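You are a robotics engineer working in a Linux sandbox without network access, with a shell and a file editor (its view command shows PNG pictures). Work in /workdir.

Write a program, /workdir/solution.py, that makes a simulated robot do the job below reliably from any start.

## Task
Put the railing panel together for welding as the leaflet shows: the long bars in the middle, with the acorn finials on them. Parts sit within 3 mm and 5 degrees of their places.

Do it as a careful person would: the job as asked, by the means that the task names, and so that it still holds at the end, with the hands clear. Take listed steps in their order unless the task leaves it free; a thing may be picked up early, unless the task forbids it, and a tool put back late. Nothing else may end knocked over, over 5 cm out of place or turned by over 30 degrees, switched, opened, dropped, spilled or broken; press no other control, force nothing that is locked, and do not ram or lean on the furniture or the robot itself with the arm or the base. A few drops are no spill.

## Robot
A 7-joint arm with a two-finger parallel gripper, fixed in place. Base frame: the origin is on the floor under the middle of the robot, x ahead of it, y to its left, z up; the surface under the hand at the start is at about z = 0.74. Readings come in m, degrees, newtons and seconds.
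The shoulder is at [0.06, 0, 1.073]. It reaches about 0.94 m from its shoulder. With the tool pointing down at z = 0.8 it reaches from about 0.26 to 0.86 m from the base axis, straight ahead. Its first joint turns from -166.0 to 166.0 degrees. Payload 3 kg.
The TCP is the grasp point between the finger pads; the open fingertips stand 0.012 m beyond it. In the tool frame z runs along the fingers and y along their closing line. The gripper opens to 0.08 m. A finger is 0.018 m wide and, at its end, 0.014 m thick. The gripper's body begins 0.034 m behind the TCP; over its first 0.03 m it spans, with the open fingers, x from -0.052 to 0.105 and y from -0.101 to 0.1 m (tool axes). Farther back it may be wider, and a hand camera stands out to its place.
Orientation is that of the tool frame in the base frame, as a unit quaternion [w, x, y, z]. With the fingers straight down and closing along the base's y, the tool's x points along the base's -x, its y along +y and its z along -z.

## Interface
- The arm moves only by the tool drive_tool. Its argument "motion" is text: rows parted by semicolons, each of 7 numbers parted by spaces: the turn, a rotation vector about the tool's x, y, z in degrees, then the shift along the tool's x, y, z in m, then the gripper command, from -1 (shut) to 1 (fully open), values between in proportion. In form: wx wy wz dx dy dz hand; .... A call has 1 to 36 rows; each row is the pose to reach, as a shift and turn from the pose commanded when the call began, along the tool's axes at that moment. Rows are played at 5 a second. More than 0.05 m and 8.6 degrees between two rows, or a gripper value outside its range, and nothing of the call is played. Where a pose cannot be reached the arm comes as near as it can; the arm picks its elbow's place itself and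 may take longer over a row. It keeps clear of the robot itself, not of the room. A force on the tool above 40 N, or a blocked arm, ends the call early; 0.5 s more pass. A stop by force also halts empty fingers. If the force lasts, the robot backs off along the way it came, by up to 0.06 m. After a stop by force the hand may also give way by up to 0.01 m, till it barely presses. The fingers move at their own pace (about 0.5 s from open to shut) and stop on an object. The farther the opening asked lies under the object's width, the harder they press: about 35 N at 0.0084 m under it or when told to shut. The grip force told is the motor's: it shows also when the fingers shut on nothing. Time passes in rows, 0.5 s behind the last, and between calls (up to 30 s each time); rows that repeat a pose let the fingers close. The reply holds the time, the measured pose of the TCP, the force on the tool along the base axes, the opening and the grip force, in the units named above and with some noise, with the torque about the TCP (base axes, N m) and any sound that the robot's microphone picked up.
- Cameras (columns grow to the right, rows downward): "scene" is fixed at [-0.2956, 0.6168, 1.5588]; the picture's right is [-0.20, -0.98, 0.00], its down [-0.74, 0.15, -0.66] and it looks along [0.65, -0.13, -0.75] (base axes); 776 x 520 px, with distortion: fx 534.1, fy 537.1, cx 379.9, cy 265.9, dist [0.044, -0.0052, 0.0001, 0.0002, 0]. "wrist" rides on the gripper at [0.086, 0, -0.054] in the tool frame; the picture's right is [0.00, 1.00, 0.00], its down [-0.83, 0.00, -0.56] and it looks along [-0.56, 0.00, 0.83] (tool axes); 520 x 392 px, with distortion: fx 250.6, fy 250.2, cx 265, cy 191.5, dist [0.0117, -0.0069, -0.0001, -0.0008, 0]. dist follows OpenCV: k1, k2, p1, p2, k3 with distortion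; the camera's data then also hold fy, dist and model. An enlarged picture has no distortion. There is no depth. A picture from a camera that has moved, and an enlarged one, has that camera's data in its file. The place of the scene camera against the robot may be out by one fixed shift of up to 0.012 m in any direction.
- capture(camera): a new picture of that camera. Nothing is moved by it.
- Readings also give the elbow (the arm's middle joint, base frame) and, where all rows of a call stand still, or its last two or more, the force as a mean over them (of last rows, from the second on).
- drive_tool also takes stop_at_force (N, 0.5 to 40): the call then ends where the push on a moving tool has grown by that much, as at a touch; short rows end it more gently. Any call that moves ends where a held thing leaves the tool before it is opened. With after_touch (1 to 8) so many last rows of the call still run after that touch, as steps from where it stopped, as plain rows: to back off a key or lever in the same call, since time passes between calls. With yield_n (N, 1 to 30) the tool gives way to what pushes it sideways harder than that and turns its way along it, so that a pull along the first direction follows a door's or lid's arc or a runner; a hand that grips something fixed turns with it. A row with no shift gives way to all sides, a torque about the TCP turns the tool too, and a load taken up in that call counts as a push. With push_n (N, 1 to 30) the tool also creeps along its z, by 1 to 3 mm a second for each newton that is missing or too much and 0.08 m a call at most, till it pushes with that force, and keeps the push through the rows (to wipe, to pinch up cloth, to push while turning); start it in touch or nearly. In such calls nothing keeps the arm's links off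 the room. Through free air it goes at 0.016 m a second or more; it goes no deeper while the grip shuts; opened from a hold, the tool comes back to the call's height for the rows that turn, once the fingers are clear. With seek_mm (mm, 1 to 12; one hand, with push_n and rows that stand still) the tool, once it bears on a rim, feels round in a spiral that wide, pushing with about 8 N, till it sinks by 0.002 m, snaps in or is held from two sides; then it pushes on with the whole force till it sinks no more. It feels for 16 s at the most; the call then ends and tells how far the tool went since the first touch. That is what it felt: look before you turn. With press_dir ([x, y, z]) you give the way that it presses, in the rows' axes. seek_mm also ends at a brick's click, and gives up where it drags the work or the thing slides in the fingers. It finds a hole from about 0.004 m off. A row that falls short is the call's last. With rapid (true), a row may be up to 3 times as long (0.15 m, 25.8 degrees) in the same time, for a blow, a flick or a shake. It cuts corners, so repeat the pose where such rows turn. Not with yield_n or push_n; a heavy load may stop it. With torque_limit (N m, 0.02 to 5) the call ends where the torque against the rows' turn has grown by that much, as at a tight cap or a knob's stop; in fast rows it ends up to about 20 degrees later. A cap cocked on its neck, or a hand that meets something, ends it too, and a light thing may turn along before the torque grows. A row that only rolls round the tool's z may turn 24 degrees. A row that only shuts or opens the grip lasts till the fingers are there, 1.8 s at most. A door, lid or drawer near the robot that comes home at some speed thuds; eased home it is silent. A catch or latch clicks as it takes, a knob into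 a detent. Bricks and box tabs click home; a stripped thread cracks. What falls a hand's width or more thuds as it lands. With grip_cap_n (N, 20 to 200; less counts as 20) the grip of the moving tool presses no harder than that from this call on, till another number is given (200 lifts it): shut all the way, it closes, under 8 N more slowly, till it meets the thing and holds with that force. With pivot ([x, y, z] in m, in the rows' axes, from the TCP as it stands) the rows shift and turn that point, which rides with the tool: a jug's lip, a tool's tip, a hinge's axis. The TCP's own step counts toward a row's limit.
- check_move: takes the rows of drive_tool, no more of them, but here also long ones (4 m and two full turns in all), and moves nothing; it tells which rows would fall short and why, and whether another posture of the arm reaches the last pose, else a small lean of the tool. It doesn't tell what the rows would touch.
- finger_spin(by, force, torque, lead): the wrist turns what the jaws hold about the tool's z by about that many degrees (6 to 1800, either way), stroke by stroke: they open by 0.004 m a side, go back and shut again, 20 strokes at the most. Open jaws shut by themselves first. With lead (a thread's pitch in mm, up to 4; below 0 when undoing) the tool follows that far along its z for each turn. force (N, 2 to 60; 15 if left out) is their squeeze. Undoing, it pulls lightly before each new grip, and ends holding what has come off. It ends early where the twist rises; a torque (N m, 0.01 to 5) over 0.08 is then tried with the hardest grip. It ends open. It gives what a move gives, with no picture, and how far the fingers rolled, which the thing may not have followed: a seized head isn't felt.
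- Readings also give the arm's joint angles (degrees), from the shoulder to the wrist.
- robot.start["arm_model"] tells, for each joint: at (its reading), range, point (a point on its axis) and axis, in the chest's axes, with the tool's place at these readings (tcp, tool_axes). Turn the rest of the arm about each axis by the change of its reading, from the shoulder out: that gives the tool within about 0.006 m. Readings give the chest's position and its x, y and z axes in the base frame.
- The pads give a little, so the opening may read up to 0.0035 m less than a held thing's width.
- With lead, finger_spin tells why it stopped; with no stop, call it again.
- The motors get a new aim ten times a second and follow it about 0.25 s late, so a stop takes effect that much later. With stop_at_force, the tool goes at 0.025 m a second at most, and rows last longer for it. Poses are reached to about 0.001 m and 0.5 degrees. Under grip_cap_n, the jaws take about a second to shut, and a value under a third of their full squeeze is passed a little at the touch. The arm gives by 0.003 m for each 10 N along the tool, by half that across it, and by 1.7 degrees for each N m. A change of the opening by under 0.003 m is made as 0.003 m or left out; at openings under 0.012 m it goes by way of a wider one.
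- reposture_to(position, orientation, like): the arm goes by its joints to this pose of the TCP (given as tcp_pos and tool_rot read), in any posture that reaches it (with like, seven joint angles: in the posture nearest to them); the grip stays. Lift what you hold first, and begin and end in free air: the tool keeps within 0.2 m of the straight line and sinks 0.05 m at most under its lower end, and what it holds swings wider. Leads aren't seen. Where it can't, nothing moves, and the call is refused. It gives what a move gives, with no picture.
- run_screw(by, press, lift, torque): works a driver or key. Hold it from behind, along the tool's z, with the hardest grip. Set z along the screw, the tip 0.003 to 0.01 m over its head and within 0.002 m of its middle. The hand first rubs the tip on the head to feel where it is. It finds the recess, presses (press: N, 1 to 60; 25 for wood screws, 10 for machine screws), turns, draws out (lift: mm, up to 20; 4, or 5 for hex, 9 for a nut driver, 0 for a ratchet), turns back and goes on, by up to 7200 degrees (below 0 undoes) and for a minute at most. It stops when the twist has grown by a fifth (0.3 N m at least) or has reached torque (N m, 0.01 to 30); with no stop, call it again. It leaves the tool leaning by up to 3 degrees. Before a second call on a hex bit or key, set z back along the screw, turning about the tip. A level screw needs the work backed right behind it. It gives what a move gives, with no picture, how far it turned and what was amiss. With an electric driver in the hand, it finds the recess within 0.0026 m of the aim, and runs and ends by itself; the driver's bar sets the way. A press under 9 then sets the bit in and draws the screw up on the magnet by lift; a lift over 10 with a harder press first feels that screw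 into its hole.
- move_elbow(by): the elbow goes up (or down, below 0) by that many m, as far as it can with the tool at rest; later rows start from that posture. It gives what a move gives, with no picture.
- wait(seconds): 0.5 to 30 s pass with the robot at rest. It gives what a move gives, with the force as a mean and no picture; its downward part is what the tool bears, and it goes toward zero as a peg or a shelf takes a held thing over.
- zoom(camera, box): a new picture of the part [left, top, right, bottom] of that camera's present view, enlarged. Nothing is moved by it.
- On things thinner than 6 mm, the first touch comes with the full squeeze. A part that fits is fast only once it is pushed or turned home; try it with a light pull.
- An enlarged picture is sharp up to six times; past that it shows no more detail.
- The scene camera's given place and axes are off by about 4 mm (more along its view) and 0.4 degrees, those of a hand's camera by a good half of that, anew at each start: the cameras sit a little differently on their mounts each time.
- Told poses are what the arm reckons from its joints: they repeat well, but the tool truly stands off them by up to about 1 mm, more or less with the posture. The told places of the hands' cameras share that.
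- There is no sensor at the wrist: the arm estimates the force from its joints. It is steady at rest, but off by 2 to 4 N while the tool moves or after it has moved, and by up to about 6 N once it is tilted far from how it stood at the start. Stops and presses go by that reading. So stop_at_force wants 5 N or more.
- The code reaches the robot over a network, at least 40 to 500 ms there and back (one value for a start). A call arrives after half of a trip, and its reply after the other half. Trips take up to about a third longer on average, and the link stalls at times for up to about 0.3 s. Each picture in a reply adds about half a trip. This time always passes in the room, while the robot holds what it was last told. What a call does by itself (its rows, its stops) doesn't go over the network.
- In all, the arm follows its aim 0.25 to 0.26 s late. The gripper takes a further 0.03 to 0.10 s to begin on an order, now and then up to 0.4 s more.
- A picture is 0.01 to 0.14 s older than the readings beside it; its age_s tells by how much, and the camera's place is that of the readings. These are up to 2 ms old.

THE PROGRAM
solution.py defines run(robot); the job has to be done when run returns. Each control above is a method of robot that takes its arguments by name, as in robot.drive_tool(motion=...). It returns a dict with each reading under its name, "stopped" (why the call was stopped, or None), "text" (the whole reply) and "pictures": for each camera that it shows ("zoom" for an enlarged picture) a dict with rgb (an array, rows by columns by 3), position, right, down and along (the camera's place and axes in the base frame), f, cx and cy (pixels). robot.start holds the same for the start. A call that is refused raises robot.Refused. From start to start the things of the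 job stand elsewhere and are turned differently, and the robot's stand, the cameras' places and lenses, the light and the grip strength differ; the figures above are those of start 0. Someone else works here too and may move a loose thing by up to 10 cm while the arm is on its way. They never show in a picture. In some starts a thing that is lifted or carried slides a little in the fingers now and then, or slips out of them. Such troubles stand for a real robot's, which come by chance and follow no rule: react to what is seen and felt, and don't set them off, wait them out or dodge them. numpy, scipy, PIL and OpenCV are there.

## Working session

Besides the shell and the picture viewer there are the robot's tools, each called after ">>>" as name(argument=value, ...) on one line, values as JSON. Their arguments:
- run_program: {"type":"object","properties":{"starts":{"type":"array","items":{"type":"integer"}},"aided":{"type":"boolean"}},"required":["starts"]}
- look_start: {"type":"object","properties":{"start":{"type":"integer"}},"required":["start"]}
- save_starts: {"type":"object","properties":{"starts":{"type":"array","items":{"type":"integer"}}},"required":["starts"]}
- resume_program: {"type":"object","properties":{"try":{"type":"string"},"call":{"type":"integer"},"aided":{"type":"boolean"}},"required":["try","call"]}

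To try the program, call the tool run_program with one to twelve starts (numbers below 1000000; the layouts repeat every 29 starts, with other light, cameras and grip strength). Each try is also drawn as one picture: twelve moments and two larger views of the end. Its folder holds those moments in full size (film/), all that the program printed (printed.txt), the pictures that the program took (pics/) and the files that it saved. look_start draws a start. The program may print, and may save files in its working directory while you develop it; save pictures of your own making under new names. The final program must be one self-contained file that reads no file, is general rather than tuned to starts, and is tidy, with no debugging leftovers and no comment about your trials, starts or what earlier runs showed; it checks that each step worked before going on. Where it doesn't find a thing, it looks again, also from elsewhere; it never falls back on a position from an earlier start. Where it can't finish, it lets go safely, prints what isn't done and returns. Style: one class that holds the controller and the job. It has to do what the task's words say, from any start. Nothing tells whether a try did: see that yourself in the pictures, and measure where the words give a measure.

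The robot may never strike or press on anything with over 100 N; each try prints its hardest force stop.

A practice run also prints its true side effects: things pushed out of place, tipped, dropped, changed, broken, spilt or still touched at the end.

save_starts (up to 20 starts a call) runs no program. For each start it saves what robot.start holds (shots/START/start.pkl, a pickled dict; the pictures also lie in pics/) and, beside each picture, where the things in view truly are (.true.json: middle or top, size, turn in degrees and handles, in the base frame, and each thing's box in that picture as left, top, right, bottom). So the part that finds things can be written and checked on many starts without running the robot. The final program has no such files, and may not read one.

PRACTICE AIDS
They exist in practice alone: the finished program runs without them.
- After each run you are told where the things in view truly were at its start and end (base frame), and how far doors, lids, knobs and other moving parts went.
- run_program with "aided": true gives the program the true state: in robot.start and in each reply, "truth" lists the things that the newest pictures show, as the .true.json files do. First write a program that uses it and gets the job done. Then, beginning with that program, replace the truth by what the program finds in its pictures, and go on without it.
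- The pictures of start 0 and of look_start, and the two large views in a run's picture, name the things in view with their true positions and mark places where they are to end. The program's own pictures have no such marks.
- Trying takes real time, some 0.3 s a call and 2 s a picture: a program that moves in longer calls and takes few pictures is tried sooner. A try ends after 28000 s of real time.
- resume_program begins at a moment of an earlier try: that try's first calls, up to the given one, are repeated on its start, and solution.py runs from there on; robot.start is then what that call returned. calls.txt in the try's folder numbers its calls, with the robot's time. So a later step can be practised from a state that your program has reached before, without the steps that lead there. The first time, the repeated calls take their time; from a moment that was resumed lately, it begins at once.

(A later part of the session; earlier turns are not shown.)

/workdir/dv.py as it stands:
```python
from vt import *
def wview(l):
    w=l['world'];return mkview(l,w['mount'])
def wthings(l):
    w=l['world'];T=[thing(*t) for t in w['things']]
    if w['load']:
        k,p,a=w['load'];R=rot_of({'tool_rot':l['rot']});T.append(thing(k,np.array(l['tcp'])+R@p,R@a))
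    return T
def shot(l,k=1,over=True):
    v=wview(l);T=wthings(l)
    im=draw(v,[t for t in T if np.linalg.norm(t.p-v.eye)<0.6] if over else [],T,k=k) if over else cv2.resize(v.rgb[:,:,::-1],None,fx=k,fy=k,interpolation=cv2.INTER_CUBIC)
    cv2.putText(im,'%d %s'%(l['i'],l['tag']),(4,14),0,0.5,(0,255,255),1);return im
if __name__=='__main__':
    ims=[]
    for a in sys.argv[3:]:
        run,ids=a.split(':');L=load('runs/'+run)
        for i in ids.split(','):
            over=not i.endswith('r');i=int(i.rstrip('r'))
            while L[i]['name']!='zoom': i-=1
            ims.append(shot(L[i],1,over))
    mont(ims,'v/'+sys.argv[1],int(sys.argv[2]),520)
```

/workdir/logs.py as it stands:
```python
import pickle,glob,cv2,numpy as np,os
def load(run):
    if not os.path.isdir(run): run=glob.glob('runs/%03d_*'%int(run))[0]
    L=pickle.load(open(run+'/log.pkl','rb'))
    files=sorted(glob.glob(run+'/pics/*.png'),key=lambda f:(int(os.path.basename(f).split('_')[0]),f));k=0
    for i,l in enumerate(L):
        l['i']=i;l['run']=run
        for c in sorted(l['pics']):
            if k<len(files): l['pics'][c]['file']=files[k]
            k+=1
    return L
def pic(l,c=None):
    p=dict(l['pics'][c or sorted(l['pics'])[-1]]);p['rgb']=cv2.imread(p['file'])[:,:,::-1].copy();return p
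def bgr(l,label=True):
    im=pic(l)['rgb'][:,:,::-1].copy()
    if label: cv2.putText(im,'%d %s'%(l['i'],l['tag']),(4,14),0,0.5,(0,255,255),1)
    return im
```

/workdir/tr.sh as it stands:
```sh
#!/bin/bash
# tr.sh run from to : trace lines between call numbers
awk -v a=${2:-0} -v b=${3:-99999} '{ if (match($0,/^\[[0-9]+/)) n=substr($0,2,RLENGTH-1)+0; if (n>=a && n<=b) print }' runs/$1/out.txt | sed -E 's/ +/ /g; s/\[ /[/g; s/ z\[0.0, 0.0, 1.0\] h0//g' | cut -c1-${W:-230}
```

```bash
cd /workdir && cat src/vision.py src/detect.py | cut -c1-170
```

```text
def project(view, points):
    """Pixels and depths of points."""
    local = (points - view.eye) @ view.axes
    depth = np.maximum(local[..., 2], 1e-3)
    return view.centre + view.f * local[..., :2] / depth[..., None], depth


def pixel_motion(view, points, motion):
    """How far the pixels of points move when the points make a small motion."""
    return (project(view, points + 1e-4 * motion)[0] - project(view, points)[0]) / 1e-4


def in_frame(view, pixels, border=2):
    height, width = view.rgb.shape[:2]
    return (pixels >= border).all(axis=-1) & (pixels[..., 0] < width - 1 - border) & (pixels[..., 1] < height - 1 - border)


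def hidden(points, eye, body, margin):
    """Which points are hidden from the eye by a body."""
    rays = unit(eye - points)
    nearest = ((body.p - points) * rays).sum(axis=1)
    close = np.linalg.norm(points + rays * nearest[:, None] - body.p, axis=1) < body.shape.reach + margin + 0.001
    result = np.zeros(len(points), bool)
    if close.any():
        steps = nearest[close, None] + np.arange(-body.shape.reach, body.shape.reach, 0.002)
        ahead = (steps > 0.0005) & (steps < np.linalg.norm(eye - points[close], axis=1)[:, None])
        gaps = distance(body, points[close, None] + steps[..., None] * rays[close, None], hollow=True)
        result[close] = ((gaps < margin) & ahead).any(axis=1)
    return result


def outline(body, view, others=()):
    """Points on the visible edges of a body, and the picture's unit normals across them."""
    edges = body.shape.edges
    sight = (view.eye - body.p) @ body.axes - edges[:, :3]
    one, other = (edges[:, 6:9] * sight).sum(axis=1) > 0, (edges[:, 9:12] * sight).sum(axis=1) > 0
    keep = (one != other) | ((edges[:, 12] > 0) & one)
    keep &= in_frame(view, project(view, body.p + edges[:, :3] @ body.axes.T)[0], -40)
    edges, sight = edges[keep], sight[keep]
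    tangents = np.where(edges[:, 12:] > 0, edges[:, 3:6], unit(np.cross(edges[:, 6:9] + edges[:, 9:12], sight)))
    points, tangents = body.p + edges[:, :3] @ body.axes.T, tangents @ body.axes.T
    seen = ~hidden(points, view.eye, body, -0.0003)
    for cover in others:
        seen[seen] = ~hidden(points[seen], view.eye, cover, 0.0003)
    along = unit(pixel_motion(view, points[seen], tangents[seen]))
    return points[seen], np.column_stack([along[:, 1], -along[:, 0]])


def silhouette(view, bodies):
    """Mask of the pixels that bodies cover."""
    total = np.zeros(view.rgb.shape[:2], np.uint8)
    rim = np.array([level(a) for a in range(0, 360, 15)])
    signs = np.array(list(itertools.product((-1, 1), repeat=3)))

    def hull_mask(body, pieces):
        mask = np.zeros_like(total)
        for piece in pieces:
            pixels, depth = project(view, body.p + piece @ body.axes.T)
            if depth.max() > 0.01:
                hull = cv2.convexHull(np.clip(pixels * 16, -1e6, 1e6).astype(np.int32))
                cv2.fillConvexPoly(mask, hull, 1, shift=4)
        return mask

    for body in bodies:
        for solid in body.shape.solids:
            if not solid.round:
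                total |= hull_mask(body, [solid.centre + signs * solid.half])
                continue
            rings = [r * rim + z * UP for r, z in zip(solid.radii, solid.heights)]
            mask = hull_mask(body, [np.vstack(pair) for pair in zip(rings, rings[1:])])
            if solid.bore > 0.02:
                ends = [hull_mask(body, [solid.bore * rim + z * UP]) for z in solid.heights[[0, -1]]]
                mask &= 1 - (ends[0] & ends[1])
            total |= mask
    return total > 0


def sample(image, pixels):
    """Bilinear look-up at a two-dimensional array of pixels."""
    return cv2.remap(image, pixels.astype(np.float32), None, cv2.INTER_LINEAR, borderMode=cv2.BORDER_CONSTANT)


def smoothed(view, sigma):
    """The picture on a scale on which edges in light and shade weigh alike."""
    return cv2.GaussianBlur(np.sqrt(view.rgb.astype(np.float32) + 8), (0, 0), sigma)


def edge_field(view, sigma):
    """Per pixel, the doubled direction of its edge, of length near 1 on any clear edge."""
    if sigma not in view.fields:
        image = smoothed(view, sigma)
        gx, gy = (cv2.Sobel(image, cv2.CV_32F, *d, scale=sigma / 8) for d in ((1, 0), (0, 1)))
        xx, yy, xy = (gx * gx).sum(axis=2), (gy * gy).sum(axis=2), (gx * gy).sum(axis=2)
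        view.fields[sigma] = np.dstack([xx - yy, 2 * xy]) / (xx + yy + 0.2 ** 2)[..., None]
    return view.fields[sigma]


def slide(body, views, others, directions, radius):
    """Moves a body along two directions to where its edges match best; returns it with the match (0 to 1)."""
    sights = [(view, *outline(body, view, others)) for view in views]
    sights = [(view, points, normals) for view, points, normals in sights if len(points) >= 12]
    if not sights:
        return body, 0.0
    scales = [view.f / np.median(project(view, points)[1]) for view, points, _ in sights]
    step = max(radius / 12, 0.0005, 1 / max(scales))
    count = int(np.ceil(radius / step))
    grid = step * np.array([g for g in itertools.product(range(-count, count + 1), repeat=2) if np.hypot(*g) <= count + 0.5])
    match, seen = 0.0, 0.0
    for (view, points, normals), scale in zip(sights, scales):
        pick = np.linspace(0, len(points) - 1, min(len(points), 150)).astype(int)
        points, (nx, ny) = points[pick], normals[pick].T
        moves = np.stack([pixel_motion(view, points, d) for d in directions])
        where = project(view, points)[0] + np.tensordot(grid, moves, 1)
        field = sample(edge_field(view, float(np.clip(2.0 ** np.round(np.log2(step * scale)), 1, 8))), where)
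        usable = sample(view.usable, where)
        match = match + ((field[..., 0] * (nx * nx - ny * ny) + field[..., 1] * 2 * nx * ny) * usable).sum(axis=1)
        seen = seen + usable.sum(axis=1)
    match = match / np.maximum(seen, 60)
    best = match.argmax()
    return moved(body, body.p + grid[best] @ np.array(directions)), float(match[best])


def find_edges(view, points, normals, window):
    """For each outline point, the offset in pixels to the picture's nearest clear edge, its weight, and if it is in view.

    An edge is put where the light itself changes fastest, since blur moves it on any other scale."""
    if "light" not in view.fields:
        view.fields["even"] = smoothed(view, 0.9)
        view.fields["light"] = cv2.GaussianBlur((view.rgb.astype(np.float32) / 255) ** 2.2, (0, 0), 0.9)
    steps = np.arange(-np.ceil(window) - 2.5, np.ceil(window) + 2.6, 0.5)
    line = project(view, points)[0][:, None] + steps[:, None] * normals[:, None]
    along = np.column_stack([-normals[:, 1], normals[:, 0]])[:, None]
    profiles = [np.mean([sample(view.fields[name], line + k * along) for k in (-1.5, 0, 1.5)], axis=0) for name in ("even", "light")]
    strength, change = (np.linalg.norm(colours[:, 2:] - colours[:, :-2], axis=2) for colours in profiles)
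    left, middle, right, strength, steps = change[:, :-2], change[:, 1:-1], change[:, 2:], strength[:, 1:-1], steps[2:-2]
    clear = strength ** 2 / (strength ** 2 + 0.2 ** 2)
    merit = ((middle >= left) & (middle > right)) * clear * strength ** 0.25 * np.exp(-(steps / window) ** 2)
    row, best = np.arange(len(points)), merit.argmax(axis=1)
    a, b, c = left[row, best], middle[row, best], right[row, best]
    offsets = steps[best] + 0.25 * np.clip((c - a) / np.maximum(2 * b - a - c, 1e-9), -1, 1)
    usable = (sample(view.usable, line[:, [0, -1]]) > 0.99).all(axis=1)
    return offsets, clear[row, best] * (merit[row, best] > 0) * usable, usable


def edge_rows(body, view, others, window, motions):
    """Matches a body's outline to a picture: how each match answers to the motions, its offset and its weight.

    Offsets are in units of an edge's usual error. A motion is a shift, a turn and the point that it turns about."""
    points, normals = outline(body, view, others)
    if len(points) < 12:
        return Record(slopes=np.zeros((0, len(motions))), offsets=np.zeros(0), weights=np.zeros(0), spans=np.zeros(0), due=0)
    scale = view.f / np.median(project(view, points)[1])
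    tolerance = max(0.7, 0.0002 * scale)
    span = max(window * scale, 1.8 * tolerance)
    offsets, weights, usable = find_edges(view, points, normals, span)
    slopes = [(pixel_motion(view, points, v + np.cross(w, points - about)) * normals).sum(axis=1) for v, w, about in motions]
    return Record(slopes=np.column_stack(slopes) / tolerance, offsets=offsets / tolerance, weights=weights,
                  spans=np.full(len(points), span / tolerance), due=max(usable.sum(), 0.3 * len(points)))


def robust_step(rows, amounts):
    """The step that best meets the matches, where each amount is expected within 1 of zero; and the share that it meets."""
    slopes, offsets, weights, spans = (np.concatenate([getattr(r, name) for r in rows]) for name in ("slopes", "offsets", "weights", "spans"))
    step = np.zeros(len(amounts))
    for narrowing in np.geomspace(1, 1 / 3, 6):
        trust = 0.2 * weights / (1 + ((offsets - slopes @ step) / np.maximum(spans * narrowing, 1)) ** 2) ** 2
        step = np.linalg.solve((slopes.T * trust) @ slopes + np.eye(len(step)), (slopes.T * trust) @ offsets - amounts)
    met = weights * (np.abs(offsets - slopes @ step) < 1.5)
    return step, float(met.sum() / max(sum(r.due for r in rows), 20))


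def freedoms(shifts, turns):
    """Shift and turn vectors of (direction, spread) pairs; turns spread in degrees."""
    linear = [np.multiply(d, spread) for d, spread in shifts] + [np.zeros(3)] * len(turns)
    angular = [np.zeros(3)] * len(shifts) + [np.multiply(d, np.radians(spread)) for d, spread in turns]
    return np.array(linear), np.array(angular)


def fit(body, views, others, shifts, turns=(), window=0.002):
    """Fits a body to the edges in pictures by the given shifts and turns; returns it with the share of it that fits."""
    linear, angular = freedoms(shifts, turns)
    start, amounts, share = body, np.zeros(len(linear)), 0.0
    for narrowing in (1, 0.6, 0.35, 0.2) if views else ():
        motions = [(v, w, body.p) for v, w in zip(linear, angular)]
        step, share = robust_step([edge_rows(body, view, others, window * narrowing, motions) for view in views], amounts)
        amounts += step
        body = moved(start, start.p + amounts @ linear, turn(amounts @ angular) @ start.axes)
    return body, share


def mount_view(view, mount):
    """Sets a view's camera from its told place and the error of its mounting: a shift and a turn in camera axes."""
    eye, axes = view.told
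    view.eye, view.axes = eye + axes @ mount[:3], axes @ turn(mount[3:])


def wrist_view(picture, mount, p, axes, opening, held=()):
    """An enlarged wrist picture with its camera, the hand in it, and the pixels that the hand and its load leave usable."""
    told = (np.array(picture["position"]), np.column_stack([picture[name] for name in ("right", "down", "along")]))
    view = Record(rgb=picture["rgb"], told=told, f=picture["f"], centre=np.array([picture["cx"], picture["cy"]]), fields={})
    mount_view(view, mount)
    view.hand = thing("hand", p, axes, loose_shape([box(*span) for span in [*finger_boxes(opening, opening), PALM[0]]]))
    view.frame = np.pad(np.ones(np.subtract(view.rgb.shape[:2], 4), np.float32), 2)
    spread = 2 * int(1 + view.f / 125) + 1
    view.usable = view.frame * (1 - cv2.dilate(silhouette(view, [view.hand, *held]).astype(np.uint8), np.ones((spread, spread))))
    return view


def calibrate(base, views):
    """Finds the camera's mounting error and the base's pose together from views in different attitudes."""
    linear, angular = freedoms([(level(0), 0.01), (level(90), 0.01), (UP, 0.0005)], [(UP, 3)])
    spread = np.array([0.002, 0.002, 0.003, 0.005, 0.005, 0.005])
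    start, amounts = base, np.zeros(10 + 3 * len(views))
    for window in (0.005, 0.004, 0.003, 0.002, 0.001, 0.0006, 0.0004):
        rows = []
        for k, view in enumerate(views):
            mount_view(view, amounts[4:10] * spread)
            sway = np.kron(np.eye(len(views))[:, k:k + 1], 0.0004 * np.eye(3))
            view.eye = view.eye + amounts[10:] @ sway
            motions = [(v, w, base.p) for v, w in zip(linear, angular)]
            motions += [(-view.axes @ m[:3], -view.axes @ m[3:], view.eye) for m in np.diag(spread)]
            motions += [(-v, np.zeros(3), base.p) for v in sway]
            rows.append(edge_rows(base, view, (), window, motions))
        step, share = robust_step(rows, amounts)
        amounts += step
        base = moved(start, start.p + amounts[:4] @ linear, turn(amounts[:4] @ angular) @ start.axes)
    return amounts[4:10] * spread, base, share


def tip_of(bar):
    """A standing bar with only the edges of its upper end."""
    edges = bar.shape.edges
    return thing(bar.kind, bar.p, bar.axes, Record(**{**vars(bar.shape), "edges": edges[edges[:, 2] > bar.shape.half[2] - 0.02]}))


CELL, CELLS = 0.003, 800
CORNER = SHOULDER[:2] - CELL * CELLS / 2
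FLAT = [level(0), level(90)]
LEAFLET_LEAN = np.radians(27)
SEED_HEIGHT = 0.015
ON_EDGE = turn([np.pi / 2, 0, 0])


def blueness(view):
    if "blue" not in view.fields:
        rgb = cv2.GaussianBlur(view.rgb.astype(np.float32), (0, 0), 0.8) + 4
        view.fields["blue"] = np.log(rgb[..., 2] / rgb[..., 0])
    return view.fields["blue"]


def covered(view, table):
    """From 0 where the picture is as blue as the bare table around to 1 where it shows something else."""
    if "covered" not in view.fields:
        blue = blueness(view) - table.white
        coarse = blue[::4, ::4]
        weight = np.clip((coarse - 0.2) / 0.15, 0, 1) ** 2
        usual = (cv2.GaussianBlur(coarse * weight, (0, 0), 8) + 0.025) / (cv2.GaussianBlur(weight, (0, 0), 8) + 0.05)
        view.fields["covered"] = np.clip((0.78 - blue / cv2.resize(usual, blue.shape[::-1])) / 0.22, 0, 1)
    return view.fields["covered"]


def outlined(view, table):
    """Like `covered`, but without the glare, which fades into the bare table with no edge between."""
    blue = cv2.GaussianBlur(blueness(view), (0, 0), 1.5) - table.white
    even = (np.linalg.norm(edge_field(view, 2.0), axis=2) < 0.6) & (np.hypot(*np.gradient(blue)) < 0.03) & (blue > 0.06)
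    labels = ndimage.label(cv2.morphologyEx(even.astype(np.uint8), cv2.MORPH_OPEN, np.ones((5, 5))))[0]
    bare = np.bincount(labels.ravel(), (0.75 - covered(view, table)).ravel()) > 100
    bare[0] = False
    return covered(view, table) * (1 - cv2.dilate(bare[labels].astype(np.uint8), np.ones((5, 5))))


def warm(view, table):
    """1 where the picture shows wood or brass."""
    return (blueness(view) < table.white - 0.15).astype(np.float32)


def from_above(view, image, z):
    """A picture as it falls on the level plane at a height, on the plan's grid."""
    lens = np.array([[view.f, 0, view.centre[0]], [0, view.f, view.centre[1]], [0, 0, 1]])
    plane = view.axes.T @ np.column_stack([CELL * level(0), CELL * level(90), np.append(CORNER, z) - view.eye])
< truncated lines 281-292 >
...   """The light's colour on the white fingers, and for each cell of the plan how far inside the table's edge it lies."""
    fingers = [blueness(view)[(view.usable == 0) & (view.rgb.min(axis=2) > 100) & (view.rgb.max(axis=2) < 250)] for view in views]
    table = Record(z=z, white=float(np.median(np.concatenate(fingers))))
    votes = sum(from_above(view, (0.5 - covered(view, table)) * view.usable, z) for view in views)
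    labels = ndimage.label(cv2.morphologyEx((votes > 0.2).astype(np.uint8), cv2.MORPH_OPEN, np.ones((13, 13))))[0]
    sizes = np.bincount(labels.ravel())
    sizes[0] = 0
    hull = cv2.convexHull(cv2.findNonZero((sizes[labels] > 0.25 * sizes.max()).astype(np.uint8)))
    table.inset = CELL * cv2.distanceTransform(cv2.fillConvexPoly(np.zeros((CELLS, CELLS), np.uint8), hull, 1), cv2.DIST_L2, 5)
    return table


def find_leaflet(views, table):
    """Finds the leaning leaflet by its lower edge, and strikes the ground that it stands on from the table."""
    front = thing("front", UP * table.z, shape=loose_shape([box([-0.21, -0.03, 0], [0.21, 0.03, 0.1])]))
    field = plan(views, table, (), [covered(view, table) for view in views], table.z + 0.002)
    bare = cv2.morphologyEx((field < 0).astype(np.uint8), cv2.MORPH_OPEN, np.ones((5, 5)))
    field[CELL * cv2.distanceTransform(1 - bare, cv2.DIST_L2, 5) > 0.065] = 0
    front, match = match_footprint(field, front)
    if match < 0.45:
        return []
    axes = front.axes if front.axes[:, 1] @ (front.p - SHOULDER) > 0 else front.axes @ turn(UP * np.pi)
    leaflet = thing("leaflet", front.p - 0.03 * axes[:, 1], axes @ turn([-LEAFLET_LEAN, 0, 0]))
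    leaflet = slide(leaflet, views, (), FLAT, 0.03)[0]
    for window in (0.012, 0.004):
        leaflet = fit(leaflet, views, (), [(d, 0.02) for d in FLAT], [(UP, 5)], window)[0]
    rows, columns = CELL * np.indices((CELLS, CELLS))
    offsets = np.dstack([columns, rows]) + CORNER - leaflet.p[:2]
    along, behind = offsets @ leaflet.axes[:2, 0], offsets @ unit(leaflet.axes[:2, 2])
    table.inset = np.minimum(table.inset, np.maximum(np.maximum(np.abs(along) - 0.21, -behind), 0)).astype(np.float32)
    for view in views:
        view.fields.pop("table")
    return [leaflet]


def table_inset(table, points):
    """How far inside the table's edge points lie."""
    cells = np.clip(np.round((points[..., :2] - CORNER) / CELL).astype(int), 0, CELLS - 1)
    return table.inset[cells[..., 1], cells[..., 0]]


def telling(view, table, known):
    """The pixels that would show the bare table if there were nothing on it but the known things."""
    if "table" not in view.fields:
        rows, columns = np.indices(view.usable.shape)
        rays = np.dstack([columns - view.centre[0], rows - view.centre[1], np.full(rows.shape, view.f)]) @ view.axes.T
        ground = view.eye + rays * ((table.z - view.eye[2]) / np.minimum(rays[..., 2:], -1e-3))
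        view.fields["table"] = view.usable * (table_inset(table, ground) > 0.008)
    spread = 2 * int(1 + 0.002 * view.f / (view.eye[2] - table.z)) + 1
    return view.fields["table"] * (1 - cv2.dilate(silhouette(view, known).astype(np.uint8), np.ones((spread, spread))))


def plan(views, table, known, images, z):
    """What the pictures' images agree on at a height: up to 0.5 where they are all set, -0.5 where clear, 0 where unseen."""
    total, count = 0.0, 0.0
    for view, image in zip(views, images):
        weight = telling(view, table, known) * (3 - 2 * image)
        total, count = total + from_above(view, (image - 0.5) * weight, z), count + from_above(view, weight, z)
    return total / np.maximum(count, 1) * (table.inset > 0)


def match_footprint(field, body):
    """Where a body's footprint, turned any way about the vertical, best matches a plan; and how well (up to 1)."""
    count = int((body.shape.reach + 0.025) / CELL)
    rows, columns = CELL * np.mgrid[-count:count + 1, -count:count + 1]
    gap = np.min([distance(body, np.dstack([body.p[0] + columns, body.p[1] + rows, np.full(rows.shape, body.p[2] + z)]))
                  for z in (0.003, 0.02)], axis=0)
    inside, around = gap < 0, (gap > 0.006) & (gap < 0.02)
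    kernel = (inside / inside.sum() - around / around.sum()).astype(np.float32)
    left, top, width, height = cv2.boundingRect((field != 0).astype(np.uint8))
    best = (0.0, 0, 0)
    for heading in np.arange(0, 180, 3.0) if width else ():
        turned = cv2.warpAffine(kernel, cv2.getRotationMatrix2D((count, count), -heading, 1), kernel.shape)
        _, score, _, (column, row) = cv2.minMaxLoc(cv2.filter2D(field[top:top + height, left:left + width], -1, turned, borderType=cv2.BORDER_CONSTANT))
        best = max(best, (score, (top + row) * CELLS + left + column, heading))
    return moved(body, cell_place(best[1], body.p[2]), turn(UP * np.radians(best[2])) @ body.axes), best[0]


def best_views(views, p, count=3):
    """The views that show a place most nearly from above."""
    showing = [view for view in views if sample(view.usable, project(view, p)[0][None, None])[0, 0] > 0.5]
    return sorted(showing, key=lambda view: unit(p - view.eye)[2])[:count]


def settle(body, views, others, window):
    """Fits a body that rests on a level face; it keeps its height unless the pictures are clearly against that."""
    turns = [] if stands(body) else [(UP, 10)]
    fitted, share = fit(body, views, others, [(d, 0.01) for d in FLAT] + [(UP, 0.0007)], turns, window)
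    if abs(fitted.p[2] - body.p[2]) < 0.002:
        fitted.p[2] = body.p[2]
    return fitted, share


def best_of(pairs, count=1):
    """The best of (body, merit) pairs."""
    return sorted(pairs, key=lambda pair: -pair[1])[:count]


def refind(body, views, others, radius):
    """Measures a resting thing again within a radius of where it was; returns it with the share of it that fits."""
    return best_of(settle(guess, views, others, 0.003) for guess in (body, slide(body, views, others, FLAT, radius)[0]))[0]


def fit_freely(body, views, others):
    """Fits a body that may lean any way."""
    for window in (0.006, 0.003):
        body, share = fit(body, views, others, [(d, 0.005) for d in np.eye(3)], [(d, 15) for d in np.eye(3)], window)
    return body, share


def lying(kind, z):
    """A round part as it lies on its side on a face at a height."""
    solid = SHAPES[kind].solids[0]
    heights = [(np.max(solid.radii * np.cos(t) - solid.heights * np.sin(t)), t) for t in np.radians(np.arange(-6, 6.1, 0.5))]
    height, tilt = min(heights)
    return thing(kind, UP * (z + height), turn([0, np.pi / 2 - tilt, 0]))


def standing(kind, z):
    return thing(kind, UP * (z + SHAPES[kind].half[2]))


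def stands(body):
    """Whether a body is round and upright, and so the same from all sides."""
    return body.shape.solids[0].round and abs(body.axes[2, 2]) > 0.99


def steady_rests(kind, z):
    """The ways in which a part stays put on a face at a height, the handiest first."""
    rests = [standing(kind, z)] * ("bar" not in kind) + ([] if kind == "rail" else [lying(kind, z)])
    return rests[::-1] if kind == "ring" else rests


def rolled(rail, angle):
    """A rail that lies flat, rolled about its length by an angle in degrees and again resting on the same face."""
    axes, skin = rail.axes @ turn([np.radians(angle), 0, 0]), rail.shape.skin
    return moved(rail, rail.p + UP * ((skin @ rail.axes[2]).min() - (skin @ axes[2]).min()), axes)


def long_axis(body):
    return body.axes[:, body.shape.half.argmax()]


def spot_block(body, views, table, known):
    """Where a long thing that rests on the table as `body` does seems to be; with the matches of its footprint and its edges."""
    wooden = body.shape.tone == "wood"
    images = [warm(view, table) if wooden else covered(view, table) * (1 - warm(view, table)) for view in views]
    body, match = match_footprint(plan(views, table, known, images, table.z + 0.01), body)
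    near = best_views(views, body.p)
    body, share = settle(slide(body, near, known, FLAT, 0.012)[0], near, known, 0.006)
    return body, match, share


def find_block(kind, views, table, known):
    """A list of the base, the rack or the tray; empty if it is not to be seen."""
    body, match, share = spot_block(thing(kind, UP * table.z), views, table, known)
    return [body] if match > 0.5 and share > 0.4 and match + share > 1.15 else []


def find_propped(body, views, others, lifts):
    """A long part with its ends raised from those of `body` by two of the lifts; with its share."""
    along, length = long_axis(body), 2 * body.shape.half.max()
    poses = [((a + b) / 2, np.cross(along, UP) * np.arcsin((a - b) / length)) for a, b in itertools.product(lifts, repeat=2) if abs(a - b) < 0.085]
    guesses = [slide(moved(body, body.p + lift * UP, turn(UP * np.radians(swing)) @ turn(tilt) @ body.axes), views, others, FLAT, 0.024)
               for lift, tilt in poses for swing in (-3, 0, 3)]
    return best_of(fit_freely(guess, views, others) for guess, _ in best_of(guesses, 5))[0]


def filled(body, views, table, others):
    """The shares of a body's picture that are not bare table, and that are warm in colour."""
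    masks = [silhouette(view, [body]) * view.usable * ~silhouette(view, others) for view in views]
    area = max(sum(mask.sum() for mask in masks), 1)
    return [float(sum((mask * image(view, table)).sum() for view, mask in zip(views, masks)) / area) for image in (covered, warm)]


def rack_bars(rack, kind):
    """Bars of a kind as they would stand in each hole of a rack."""
    return [thing(kind, rack.p + x * rack.axes[:, 0] + (0.004 + SHAPES[kind].half[2]) * UP) for x in RACK_HOLES]


def bars_in(rack, views, table, known):
    """The bars that stand in a rack."""
    found = []
    for guesses in zip(rack_bars(rack, "long bar"), rack_bars(rack, "short bar")):
        tips = [slide(tip_of(bar), views, known, FLAT, 0.006) for bar in guesses]
        tip, match = max(tips, key=lambda pair: pair[1])
        bar = thing(tip.kind, tip.p)
        if match > 0.4 and slide(bar, views, known, FLAT, 0.002)[1] > 0.4 and filled(bar, views, table, known)[0] > 0.6:
            found.append(bar)
    return found


def neighbours(p, bodies, radius):
    return [body for body in bodies if np.linalg.norm(body.p - p) < radius + body.shape.reach]


def still_there(body, views, table, known):
    """Whether pictures show a thing where it was."""
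    near, others = best_views(views, body.p), [other for other in neighbours(body.p, known, 0.15) if other is not body]
    seen, share = refind(body, near, others, 0.004)
    return share > 0.5 and np.linalg.norm(seen.p - body.p) < 0.003 and filled(seen, near, table, others)[0] > 0.5


def clashes(body, others, depth=0.0025):
    """Whether a body would reach into one of the others."""
    skin = body.p + body.shape.skin[::4] @ body.axes.T
    return any(distance(other, skin, hollow=True).min() < -depth for other in neighbours(body.p, others, body.shape.reach))


def overlap(body, views, table, clear):
    """From 0 to 1, how well a body matches what covers the table in and around its picture, among the `clear` pixels."""
    both, either = 120, 200
    for view, pixels in zip(views, clear):
        mask, spread = silhouette(view, [body]), 2 * int(0.006 * view.f / project(view, body.p)[1]) + 1
        patch = covered(view, table) * pixels * cv2.dilate(mask.astype(np.uint8), np.ones((spread, spread)))
        both, either = both + patch[mask].sum(), either + pixels[mask].sum() + patch[~mask].sum()
    return float(both / either)


def identify(seed, views, table, known, kinds):
    """The part, standing, lying or leaning, that best explains the pictures near a place just over a face; and its merit."""
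    others, ground = neighbours(seed, known, 0.15), seed - SEED_HEIGHT * UP
    clear = [telling(view, table, known) for view in views]

    def tried(body, heading):
        body, match = slide(moved(body, body.p + ground, turn(UP * np.radians(heading)) @ body.axes), views, others, FLAT, 0.014)
        return body, 0.0 if clashes(body, others, 0.005) else match * overlap(body, views, table, clear)

    def rated(body, share):
        if (filled(body, views, table, others)[1] > 0.4) != (body.shape.tone == "brass") or clashes(body, others):
            return body, 0.0
        return body, (share + slide(body, views, others, FLAT, 0.0005)[1] + overlap(body, views, table, clear)) / 3

    guesses = best_of([tried(standing(kind, 0), 0) for kind in kinds], 3)
    results = [rated(*settle(body, views, others, 0.003)) for body, _ in guesses]
    if best_of(results)[0][1] < 0.72:
        for kind in (kind for kind in kinds if "bar" not in kind):
            guesses += best_of([tried(lying(kind, 0), heading) for heading in range(0, 360 if "finial" in kind else 180, 15)], 2)
        results += [rated(*settle(body, views, others, 0.003)) for body, _ in best_of(guesses[len(results):], 4)]
    if best_of(results)[0][1] < 0.62 and best_of(guesses)[0][1] > 0.15:
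        for body, _ in best_of(guesses, 3):
            body, share = fit_freely(body, views, others)
            results.append(rated(body, share - 0.2))
    return best_of(results)[0]


def ledges(bodies):
    """Places just over the upper faces of blocks, where a fallen part could lie."""
    places = []
    for body in bodies:
        for solid in body.shape.solids if body.kind in ("base", "rack", "tray", "rail") else ():
            counts = np.maximum(np.round(solid.half[:2] / 0.011), 1)
            for x, y in itertools.product(*((2 * np.arange(count) + 1) / count - 1 for count in counts)):
                places.append(body.p + body.axes @ (solid.centre + solid.half * [x, y, 1]) + SEED_HEIGHT * UP)
    return places


def taken(p, bodies):
    return any(distance(body, p) < 0.008 for body in bodies)


def places_near(p, radius, places):
    return [q for q in places if np.linalg.norm((q - p)[:2]) < radius]


def strange_places(views, table, known, image=covered):
    """Places where something stands on the table that no known thing explains: the middles of flat rings, then the clearest first."""
    field = 2 * np.maximum(plan(views, table, known, [image(view, table) for view in views], table.z + SEED_HEIGHT), 0)
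    rows, columns = CELL * np.mgrid[-10:11, -10:11]
    wall, sector = np.exp(-((np.hypot(rows, columns) - 0.0228) / 0.002) ** 2), np.floor(np.arctan2(rows, columns) / np.pi * 4) % 8
    arcs = np.sort([cv2.filter2D(field, -1, wall * (sector == k) * 8 / wall.sum()) for k in range(8)], axis=0)
    lumps, places = cv2.GaussianBlur(field, (0, 0), 0.007 / CELL), []
    for score, least in ((arcs[2:5].mean(axis=0) - 2 * lumps, 0.15), (lumps, 0.2)):
        peaks = np.flatnonzero((score > least) & (score == cv2.dilate(score, np.ones((9, 9)))))
        places += [cell_place(index, table.z + SEED_HEIGHT) for index in peaks[np.argsort(-score.ravel()[peaks])]]
    return [p for p in places if radius_of(p) < 0.93 and not taken(p, known)]
```

```bash
cd /workdir && W=200 ./tr.sh 019_start89 440 800
```

```text
[453 925s] lying rail rail [685.7 27.9 747.3] z[0.0, 0.0, 1.0] h49 [0.86, 0.86, 0.86, 0.37, 0.36]
[453 925s] survey cpu 172 missing {} ['leaflet', 'tray', 'rack'] base [590.3 244.5 739.7] z[0.0, 0.0, 1.0] h63
 rail 659 118; ring 815 203; ring 922 122; ring 812 -140; acorn 369 566; acorn 558 631; ball 502 533; ball 425 413; rail 686 28
[453 925s] pick rail [685.7 27.9 747.3] z[0.0, 0.0, 1.0] h49 att [228.6 0. -0. ] grip [0. 0. 7.2] rel [242.7 0. -0. ] 0.003 0.071
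[459 937s] feel True [-0.7 0.3 -0.2] [0.2, -1.6, 1.3]
[461 940s] gripped 0.03 [0.92, 0.92, 0.91, 0.91]
[463 943s] base [-0.3 -0.7 0.1] -0.00 tips [-0.7 0.5 0. ] [0.86, 0.71, 0.75, 0.85, 0.93]
[465 946s] load [-0.2 -0.5 -0.1] [0. -0.3 0.1] True 0.84
[465 946s] release [242.7 0.3 -0. ] 0.003 0.0711
[467 951s] feel True [0.7 -0.3 -0. ] [1.1, -0.4, -1.0]
[468 951s] load [-0.1 0.6 0.9] [0. 0.6 0.1] True 0.79
[475 962s] misfit rail 0.75 [0.85, 0.85] [2.2 0.1 -0.3] [0. 0. -0.3]
[475 962s] ===== ring 0.0
[475 962s] pick ring [811.6 -140.3 763.8] z[0.68, 0.73, 0.0] h47 att [-42.9 0. 0. ] grip [-13. 26.5 0. ] rel [242.7 -10. 0. ] 0.0015 0.013
[481 974s] feel True [0.6 0.3 0. ] [1.3, -0.4, 0.1]
[483 977s] gripped 0.0199 [0.98, 0.98, 0.96, 0.96]
[488 984s] load [-0.2 0.4 -0.3] [-0.3 0. 0. ] True 0.93
[488 984s] base [-0. 1. -0.3] 0.02 tips [0. 0. 0.] [0.77, 0.73, 0.0]
[488 984s] release [242.7 -10. 0.3] 0.0015 0.0131
[490 992s] feel True [0.4 0.2 -0.1] [-0.2, -0.7, 0.9]
[497 1002s] misfit ring 0.36 [0.78, 0.78] [-0.7 -0.8 0.1] [0. -0. -0.3]
[497 1002s] ===== ring -0.066
[497 1002s] pick ring [814.9 202.8 763.8] z[-0.51, 0.86, 0.0] h121 att [210.8 -5. -0. ] grip [-13. 21. 0.] rel [242.7 -20. 0. ] 0.0015 0.012
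[503 1014s] feel True [0.5 -0.1 -0.2] [-0.5, 0.9, 1.1]
[505 1016s] gripped 0.0199 [0.88, 0.88, 0.92, 0.92]
[509 1021s] load [1.2 0. 0.2] [-0.1 -0.2 0. ] True 0.85
[509 1021s] base [-0.1 -0.1 -0.3] 0.00 tips [0. 0. 0.] [0.82, 0.59, 0.0]
[512 1024s] load [-0.5 0.1 -0.1] [0.1 -0.2 0. ] True 0.81
[512 1024s] base [0.1 -0. 0.1] -0.00 tips [0. 0. 0.] [0.84, 0.66, 0.0]
[512 1024s] release [242.7 -19.6 0.1] 0.003 0.0129
[514 1031s] feel True [0.6 0. 0.4] [0.0, 0.1, 0.7]
[521 1042s] misfit ring 0.29 [0.75, 0.75] [-0.2 -0.8 0.3] [-0. 0. -0.1]
[521 1042s] ===== ring 0.066
[521 1042s] pick ring [921.5 122.2 763.8] z[1.0, 0.05, 0.0] h3 att [183.1 -33. -0. ] grip [-3. 0. 13.] rel [-41.2 -33. -0. ] 0.012 0
[527 1058s] feel True [0.1 -0.3 0.3] [-1.7, -1.6, 1.2]
[529 1061s] gripped 0.048 [0.92, 0.91, 0.87, 0.87]
[529 1061s] set down ring [350. 330.9 763.8] z[-0.75, 0.66, 0.0] h139
[533 1071s] load [-2.2 0.2 1.1] [0.2 -0. 0. ] True 0.76
[536 1077s] feel False [0.7 -0.6 0.6] [2.1, 1.3, 1.7]
[539 1081s] pick ring [350. 330.9 763.8] z[-0.75, 0.66, 0.0] h139 att [228.8 10. -0. ] grip [13. 21. 0.] rel [242.7 15. 0. ] 0.003 0.006
[544 1090s] feel True [-0.2 0.2 0.1] [-0.1, -0.6, 2.6]
[546 1093s] gripped 0.0199 [0.95, 0.95, 0.92, 0.92]
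[550 1098s] load [-0.3 0. 2.8] [-0.2 -0.2 0. ] True 0.75
[550 1098s] base [0.1 -0.3 -0.1] 0.02 tips [0. 0. 0.] [0.77, 0.76, 0.0]
[550 1098s] release [242.8 15.2 0.2] 0.003 0.003
[552 1106s] feel True [0.7 -0.1 -0.5] [0.8, -1.4, 1.2]
[559 1117s] misfit ring 0.51 [0.76, 0.77] [-0.7 -1.4 0.1] [-0. -0. -0.2]
[559 1117s] ===== rail 0.0
[559 1117s] pick rail [659. 118.3 747.3] z[0.0, 0.0, 1.0] h44 att [205.6 30. -0. ] grip [-33. 0. 10.] rel [242.7 30. -0. ] 0.006 0.018
[565 1130s] feel True [0. 0.1 0.2] [1.3, 0.1, 0.6]
[567 1132s] gripped 0.0296 [0.85, 0.85, 0.14, 0.92]
[569 1136s] base [-0.3 0.4 0.5] -0.03 tips [-0.5 0.6 0. ] [0.94, 0.81, 0.8, 0.81, 0.89]
[571 1139s] load [-5.2 -1. 5.7] [0.5 2.2 -0.1] True 0.46
[573 1144s] load [-6.3 -0.4 5.2] [1. -1.4 -0.2] True 0.48
[573 1144s] release [241.7 29.2 -1.2] 0.006 0.0047
[575 1151s] feel False [1.9 -2.3 57. ] [2.3, -3.5, -2.2]
[576 1151s] load [7.9 -0.8 -6.9] [0.8 6.3 -0.2] True 0.5
[579 1158s] base [0. 0. 0.] 0.00 tips [4.8 0.1 0. ] [0.06, 0.04, 0.04, 0.02, 0.57]
[581 1161s] load [0.6 0.3 1.9] [0.4 2.5 -0.1] True 0.43
[581 1161s] release [241. 20.4 -2.2] 0.006 0.0069
[583 1167s] feel False [1.3 2.3 64.6] [1.2, -0.8, -2.9]
[584 1167s] load [1.4 0.5 -0.3] [-0.5 -3.2 0.1] True 0.44
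Setback: the rail slipped out of the fingers.
[607 1223s] lying rail rail [699.6 294.2 754.8] z[0.98, -0.19, 0.0] h79 [0.51, 0.37, 0.35, 0.58, 0.58, 0.37, 0.39, 0.35, 0.37, 0.38, 0.37, 0.39, 0.4, 0.36, 0.37]
[611 1248s] study [675. 156. 754.8] [] [0.32]
[615 1260s] study [225. 882. 754.8] [] [0.4]
[619 1266s] study [249. 906. 754.8] [] [0.38]
[619 1266s] survey cpu 240 missing {} ['leaflet', 'tray', 'rack', [675.0, 159.0], [207.0, 870.0], [243.0, 909.0]] base [485.3 303.5 739.8] z[0.0, 0.0, 1.0] h31
 acorn 369 566; acorn 558 631; ball 502 533; ball 425 413; rail(toppled) 700 294
[619 1266s] ===== rail 0.0
[619 1266s] pick rail [699.6 294.2 754.8] z[0.98, -0.19, 0.0] h79 att [259.2 0. 0. ] grip [33. 17. 0.] rel [-78.5 0. -35. ] 0.012 0.003
[625 1290s] feel True [0. -0.6 -0.7] [0.5, -1.6, 1.6]
[627 1293s] gripped 0.0148 [0.81, 0.85, 0.99, 0.99]
[627 1293s] set down rail [608.7 111.8 756.3] z[-0.8, -0.16, 0.57] h-78
[630 1296s] load [-8.6 -0.1 0.6] [-0.3 -5.1 0.3] True 0.75
[633 1302s] feel True [0.9 -0.6 0.5] [0.9, -0.9, 0.2]
[652 1342s] lying rail rail [619.4 121.8 747.3] z[0.0, 0.0, 1.0] h104 [0.98, 0.9, 0.9, 0.34, 0.35]
[656 1353s] study [165. 822. 754.8] [] [0.45]
[656 1353s] survey cpu 261 missing {} ['leaflet', 'tray', 'rack', [165.0, 831.0]] base [485.6 303.8 739.6] z[0.0, 0.0, 1.0] h31
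 acorn 369 566; acorn 558 631; ball 502 533; ball 425 413; rail 619 122
[656 1353s] pick rail [619.4 121.8 747.3] z[0.0, 0.0, 1.0] h104 att [-76.3 0. -0. ] grip [0. 0. 7.2] rel [210.9 0. -0. ] 0.003 0.008
[663 1370s] feel True [-0.5 -0.4 0.1] [0.8, -0.8, 2.1]
[665 1373s] gripped 0.03 [0.92, 0.92, 0.97, 0.97]
[667 1377s] base [-0.5 -0.2 0.4] 0.02 tips [0.3 2. 0. ] [0.9, 0.8, 0.86, 0.9, 0.94]
[669 1381s] load [-0. -0.4 0.2] [-0.1 -0.7 -0.2] True 0.82
[669 1381s] release [210.7 0.7 0.1] 0.003 0.008
[671 1385s] feel False [0.5 1. 28.3] [0.5, -0.2, -1.3]
[672 1385s] load [-0.1 -0. 0. ] [-0.2 -0.6 0.1] True 0.87
[675 1389s] base [-0.5 -0.2 -0.2] 0.01 tips [0.9 0.5 0. ] [0.87, 0.79, 0.64, 0.83, 0.76]
[677 1392s] load [0. 0.1 3.8] [-0. 0.1 0.1] True 0.82
[677 1392s] release [210.9 1.1 0.3] 0.003 0.0045
[679 1397s] feel True [0.1 -0.1 -0.2] [-0.5, -0.4, -2.3]
[680 1397s] load [0.1 0.2 0.7] [-0.1 -0.1 0.2] True 0.92
[687 1408s] misfit rail 0.49 [0.89, 0.88] [1.5 0. -0. ] [0. 0. 0.3]
[687 1408s] ===== ball finial -0.099
[687 1408s] pick ball finial [502.3 533. 763.2] att [0. 0. -0.] grip [-0. -0. -5.5] rel [165.9 0. -0. ] 0.012 0
[693 1420s] feel True [0.1 -0.4 -0.3] [-0.8, -0.4, 1.9]
[695 1422s] gripped 0.023 [0.82, 0.83, 0.76, 0.76]
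[699 1428s] load [-1.8 0.1 1. ] [-0.2 0.9 0. ] True 0.76
[699 1428s] base [0.1 0.2 -0.2] -0.03 tips [-0.4 0.2 0. ] [0.8, 0.7]
[699 1428s] release [0.9 -0.9 0.2] 0.012 0
[701 1431s] feel True [0.2 0.6 1.5] [-0.3, -0.5, 3.4]
[708 1442s] misfit ball finial 0.5 [0.77, 0.79] [1.3 -0.4 0.7] [-0. 0. 0.]
[708 1442s] ===== ball finial 0.099
[708 1442s] withdraw [-4.0, -8.2, 60.8, 126.3, -13.7, 67.8, -58.3]
[710 1447s] pick ball finial [425. 412.6 763.2] att [150. 0. -0.] grip [-0. -0. -5.5] rel [165.9 0. -0. ] 0.012 0
[716 1458s] feel True [-0.7 0.1 -0. ] [-0.1, 0.6, 2.1]
[718 1460s] gripped 0.0234 [0.92, 0.91, 0.9, 0.9]
[723 1466s] load [-1.8 -0.2 0.8] [-0.2 0.4 -0. ] True 0.78
[723 1466s] base [-0. 0. -0.] -0.02 tips [1.5 -0.5 0. ] [0.81, 0.71]
[723 1466s] release [165.8 -0.4 0.2] 0.012 0
[725 1470s] feel True [0.4 0.7 1.9] [1.1, -1.5, 3.9]
[732 1482s] misfit ball finial 0.33 [0.8, 0.8] [0.1 -0. 1. ] [-0.3 -0.1 -0. ]
[732 1482s] ===== acorn finial -0.033
[732 1482s] pick acorn finial [369.2 566. 764.3] att [0. 0. -0.] grip [-0. -0. -6.5] rel [165.8 0. -0. ] 0.012 0
[738 1492s] feel True [0. -0. -0.3] [1.0, -0.8, 0.6]
[740 1494s] gripped 0.0257 [0.89, 0.89, 0.93, 0.93]
[744 1500s] load [1.1 0.3 7.8] [-2.4 -1.7 -0. ] True 0.76
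[744 1500s] base [0.5 0.1 -0.1] 0.01 tips [-0.8 0.6 0. ] [0.83, 0.79]
[747 1502s] load [0.4 -0.1 0.5] [-0.2 -0.4 0. ] True 0.76
[747 1502s] base [0.4 0.3 -0. ] 0.02 tips [-1.1 0.3 0. ] [0.85, 0.71]
[747 1502s] release [0.9 2. 2.6] 0.012 0
[749 1508s] feel False [0.8 -0. 3.6] [-0.1, -0.2, 1.8]
[756 1518s] misfit acorn finial 0.45 [0.88, 0.88] [-0.4 0.6 1.2] [-0. 0.1 0. ]
[756 1518s] ===== acorn finial 0.033
[756 1518s] pick acorn finial [558.3 631.2 764.3] att [195. -15. -0.] grip [0. -0. -6.5] rel [0.9 -15. -0. ] 0.012 0
[762 1531s] feel True [-0.4 -0. -0.1] [0.4, 1.0, 1.1]
[764 1534s] gripped 0.0238 [0.83, 0.83, 0.78, 0.78]
[770 1545s] load [-1.9 0.2 0.8] [-0.3 1.6 0. ] True 0.81
[770 1545s] base [-0.3 -0.5 0.1] 0.02 tips [-0.3 1. 0. ] [0.88, 0.72]
[770 1545s] release [-29.2 -16.6 0.2] 0.012 0
[772 1548s] feel True [0.6 0.9 2.2] [0.1, -1.2, 4.7]
[779 1558s] misfit acorn finial 0.88 [0.88, 0.88] [2.2 0.7 1.3] [-0.1 0.5 0. ]
[781 1561s] withdraw [31.2, 15.7, 25.7, 93.9, -26.7, 82.8, -58.3]
[782 1563s] thuds []
[782 1563s] end real 2482 cpu 277
```

View /workdir/v/a.png

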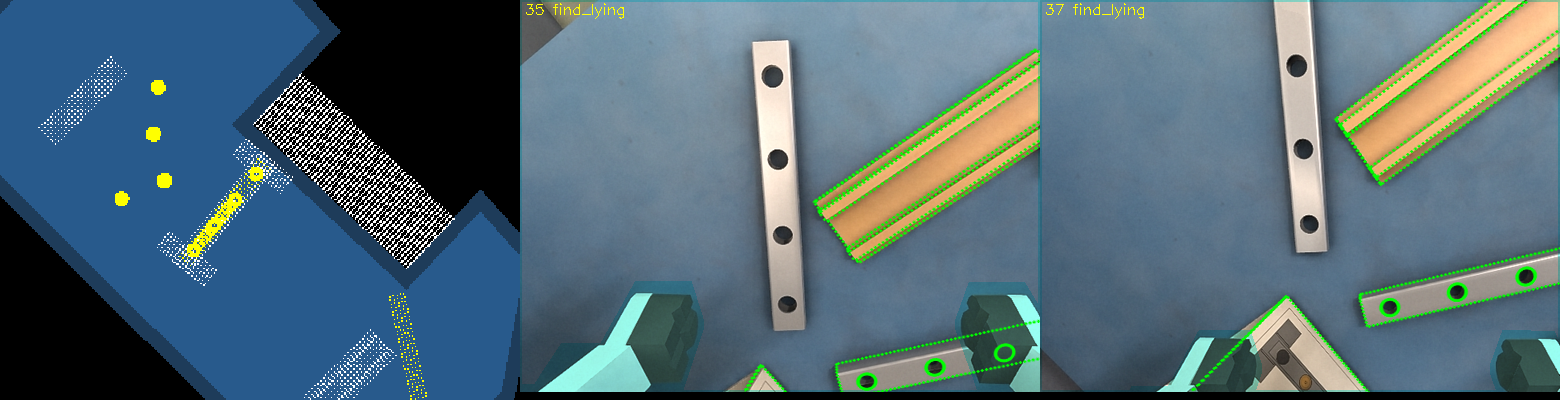

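```bash
cd /workdir && python dv.py a.png 4 019_start89:569,571,573,576,579,581,584r && python - <<'E'
from logs import *
L=load('runs/019_start89')
for i in range(566,590):
    l=L[i];r=l['reply']
    print(i,l['name'],l['tag'],np.round(np.array(l['tcp'])*1e3,1),r.get('ft_force'),r.get('torque'),r.get('width'),r.get('stopped'),r.get('time_s'), len(l['args'].get('motion','').split(';')), 'thud' in r.get('text',''))
E
```

```text
566 drive_tool pick [692.1 127.5 757.6] [0.4, -0.3, -0.1] [-0.17, 0.09, -0.31] 0.03 None 1131.1 1 False
567 drive_tool pick [692.3 127.4 791.4] [1.8, 0.3, -2.7] [0.17, 0.04, -0.33] 0.0296 None 1132.5 4 False
568 drive_tool line_up [ 706.3  202.1 1044.2] [0.9, -1.3, -3.1] [0.22, 0.04, -0.35] 0.03 None 1135.8 13 False
569 zoom line_up [ 706.3  202.1 1044.2] None None None None None 1 False
570 drive_tool line_up [607.4 271.4 966.8] [6.1, -7.5, -1.0] [-0.06, -0.42, 0.15] 0.0312 None 1139.2 10 False
571 zoom line_up [607.4 271.4 966.8] None None None None None 1 False
572 drive_tool line_up [603.8 272.1 975.3] [5.5, -4.1, -1.8] [-0.22, -0.46, 0.09] 0.032 None 1144.5 4 False
573 zoom line_up [603.8 272.1 975.3] None None None None None 1 False
574 drive_tool insert [602.9 270.1 968.6] [5.8, -2.6, 0.5] [-0.23, -0.6, 0.32] 0.0324 None 1149.0 2 False
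575 drive_tool insert [602.2 268.8 958.6] [2.3, -3.5, -2.2] [-0.2, -0.12, -0.09] 0.0324 stopped in row 5: the force on the tool changed by as much as was asked; the commanded pose now lies on the row's line, as far along as the tool got 1150.6 14 False
576 zoom insert [602.2 268.8 958.6] None None None None None 1 False
577 drive_tool insert [602.5 269.4 968.2] [3.0, -2.8, -3.3] [0.03, -0.17, -0.26] 0.032 None 1155.1 2 False
578 drive_tool line_up [ 479.6  333.4 1053. ] [4.2, -1.9, -2.7] [0.04, -0.23, -0.09] 0.032 None 1157.8 10 False
579 zoom line_up [ 479.6  333.4 1053. ] None None None None None 1 False
580 drive_tool line_up [602.6 270.6 973.2] [0.7, -0.9, -2.4] [-0.01, 0.11, -0.15] 0.03 None 1161.1 10 False
581 zoom line_up [602.6 270.6 973.2] None None None None None 1 False
582 drive_tool insert [608.9 271.6 966.2] [0.8, 2.2, 5.9] [-0.13, 0.2, -0.29] 0.03 None 1165.8 2 False
583 drive_tool insert [609.4 273.9 964.7] [1.2, -0.8, -2.9] [0.22, 0.17, -0.32] 0.03 stopped in row 4: the force on the tool changed by as much as was asked; the commanded pose now lies on the row's line, as far along as the tool got 1167.2 14 False
584 zoom insert [609.4 273.9 964.7] None None None None None 1 False
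585 drive_tool insert [609.7 274.2 975.1] [1.3, -0.5, -3.2] [0.27, 0.09, -0.26] 0.03 None 1171.3 2 False
586 drive_tool line_up [ 715.7  206.9 1055.9] [1.2, -0.9, 0.4] [0.23, 0.18, -0.45] 0.0 stopped in row 9: the held thing left the tool; the commanded pose is now the measured one 1173.9 9 False
587 drive_tool clear_hand [ 715.7  206.9 1055.9] [0.9, -1.2, 0.0] [0.19, 0.33, -0.37] 0.03 None 1174.9 1 False
588 drive_tool clear_hand [ 715.5  206.8 1085.5] [0.6, -0.3, -0.2] [-0.08, 0.12, -0.18] 0.03 None 1176.3 4 False
589 drive_tool sweep [ 667.5  348.2 1071.5] [1.1, -1.7, -0.7] [-0.22, -0.05, -0.17] 0.03 None 1180.3 17 False
```

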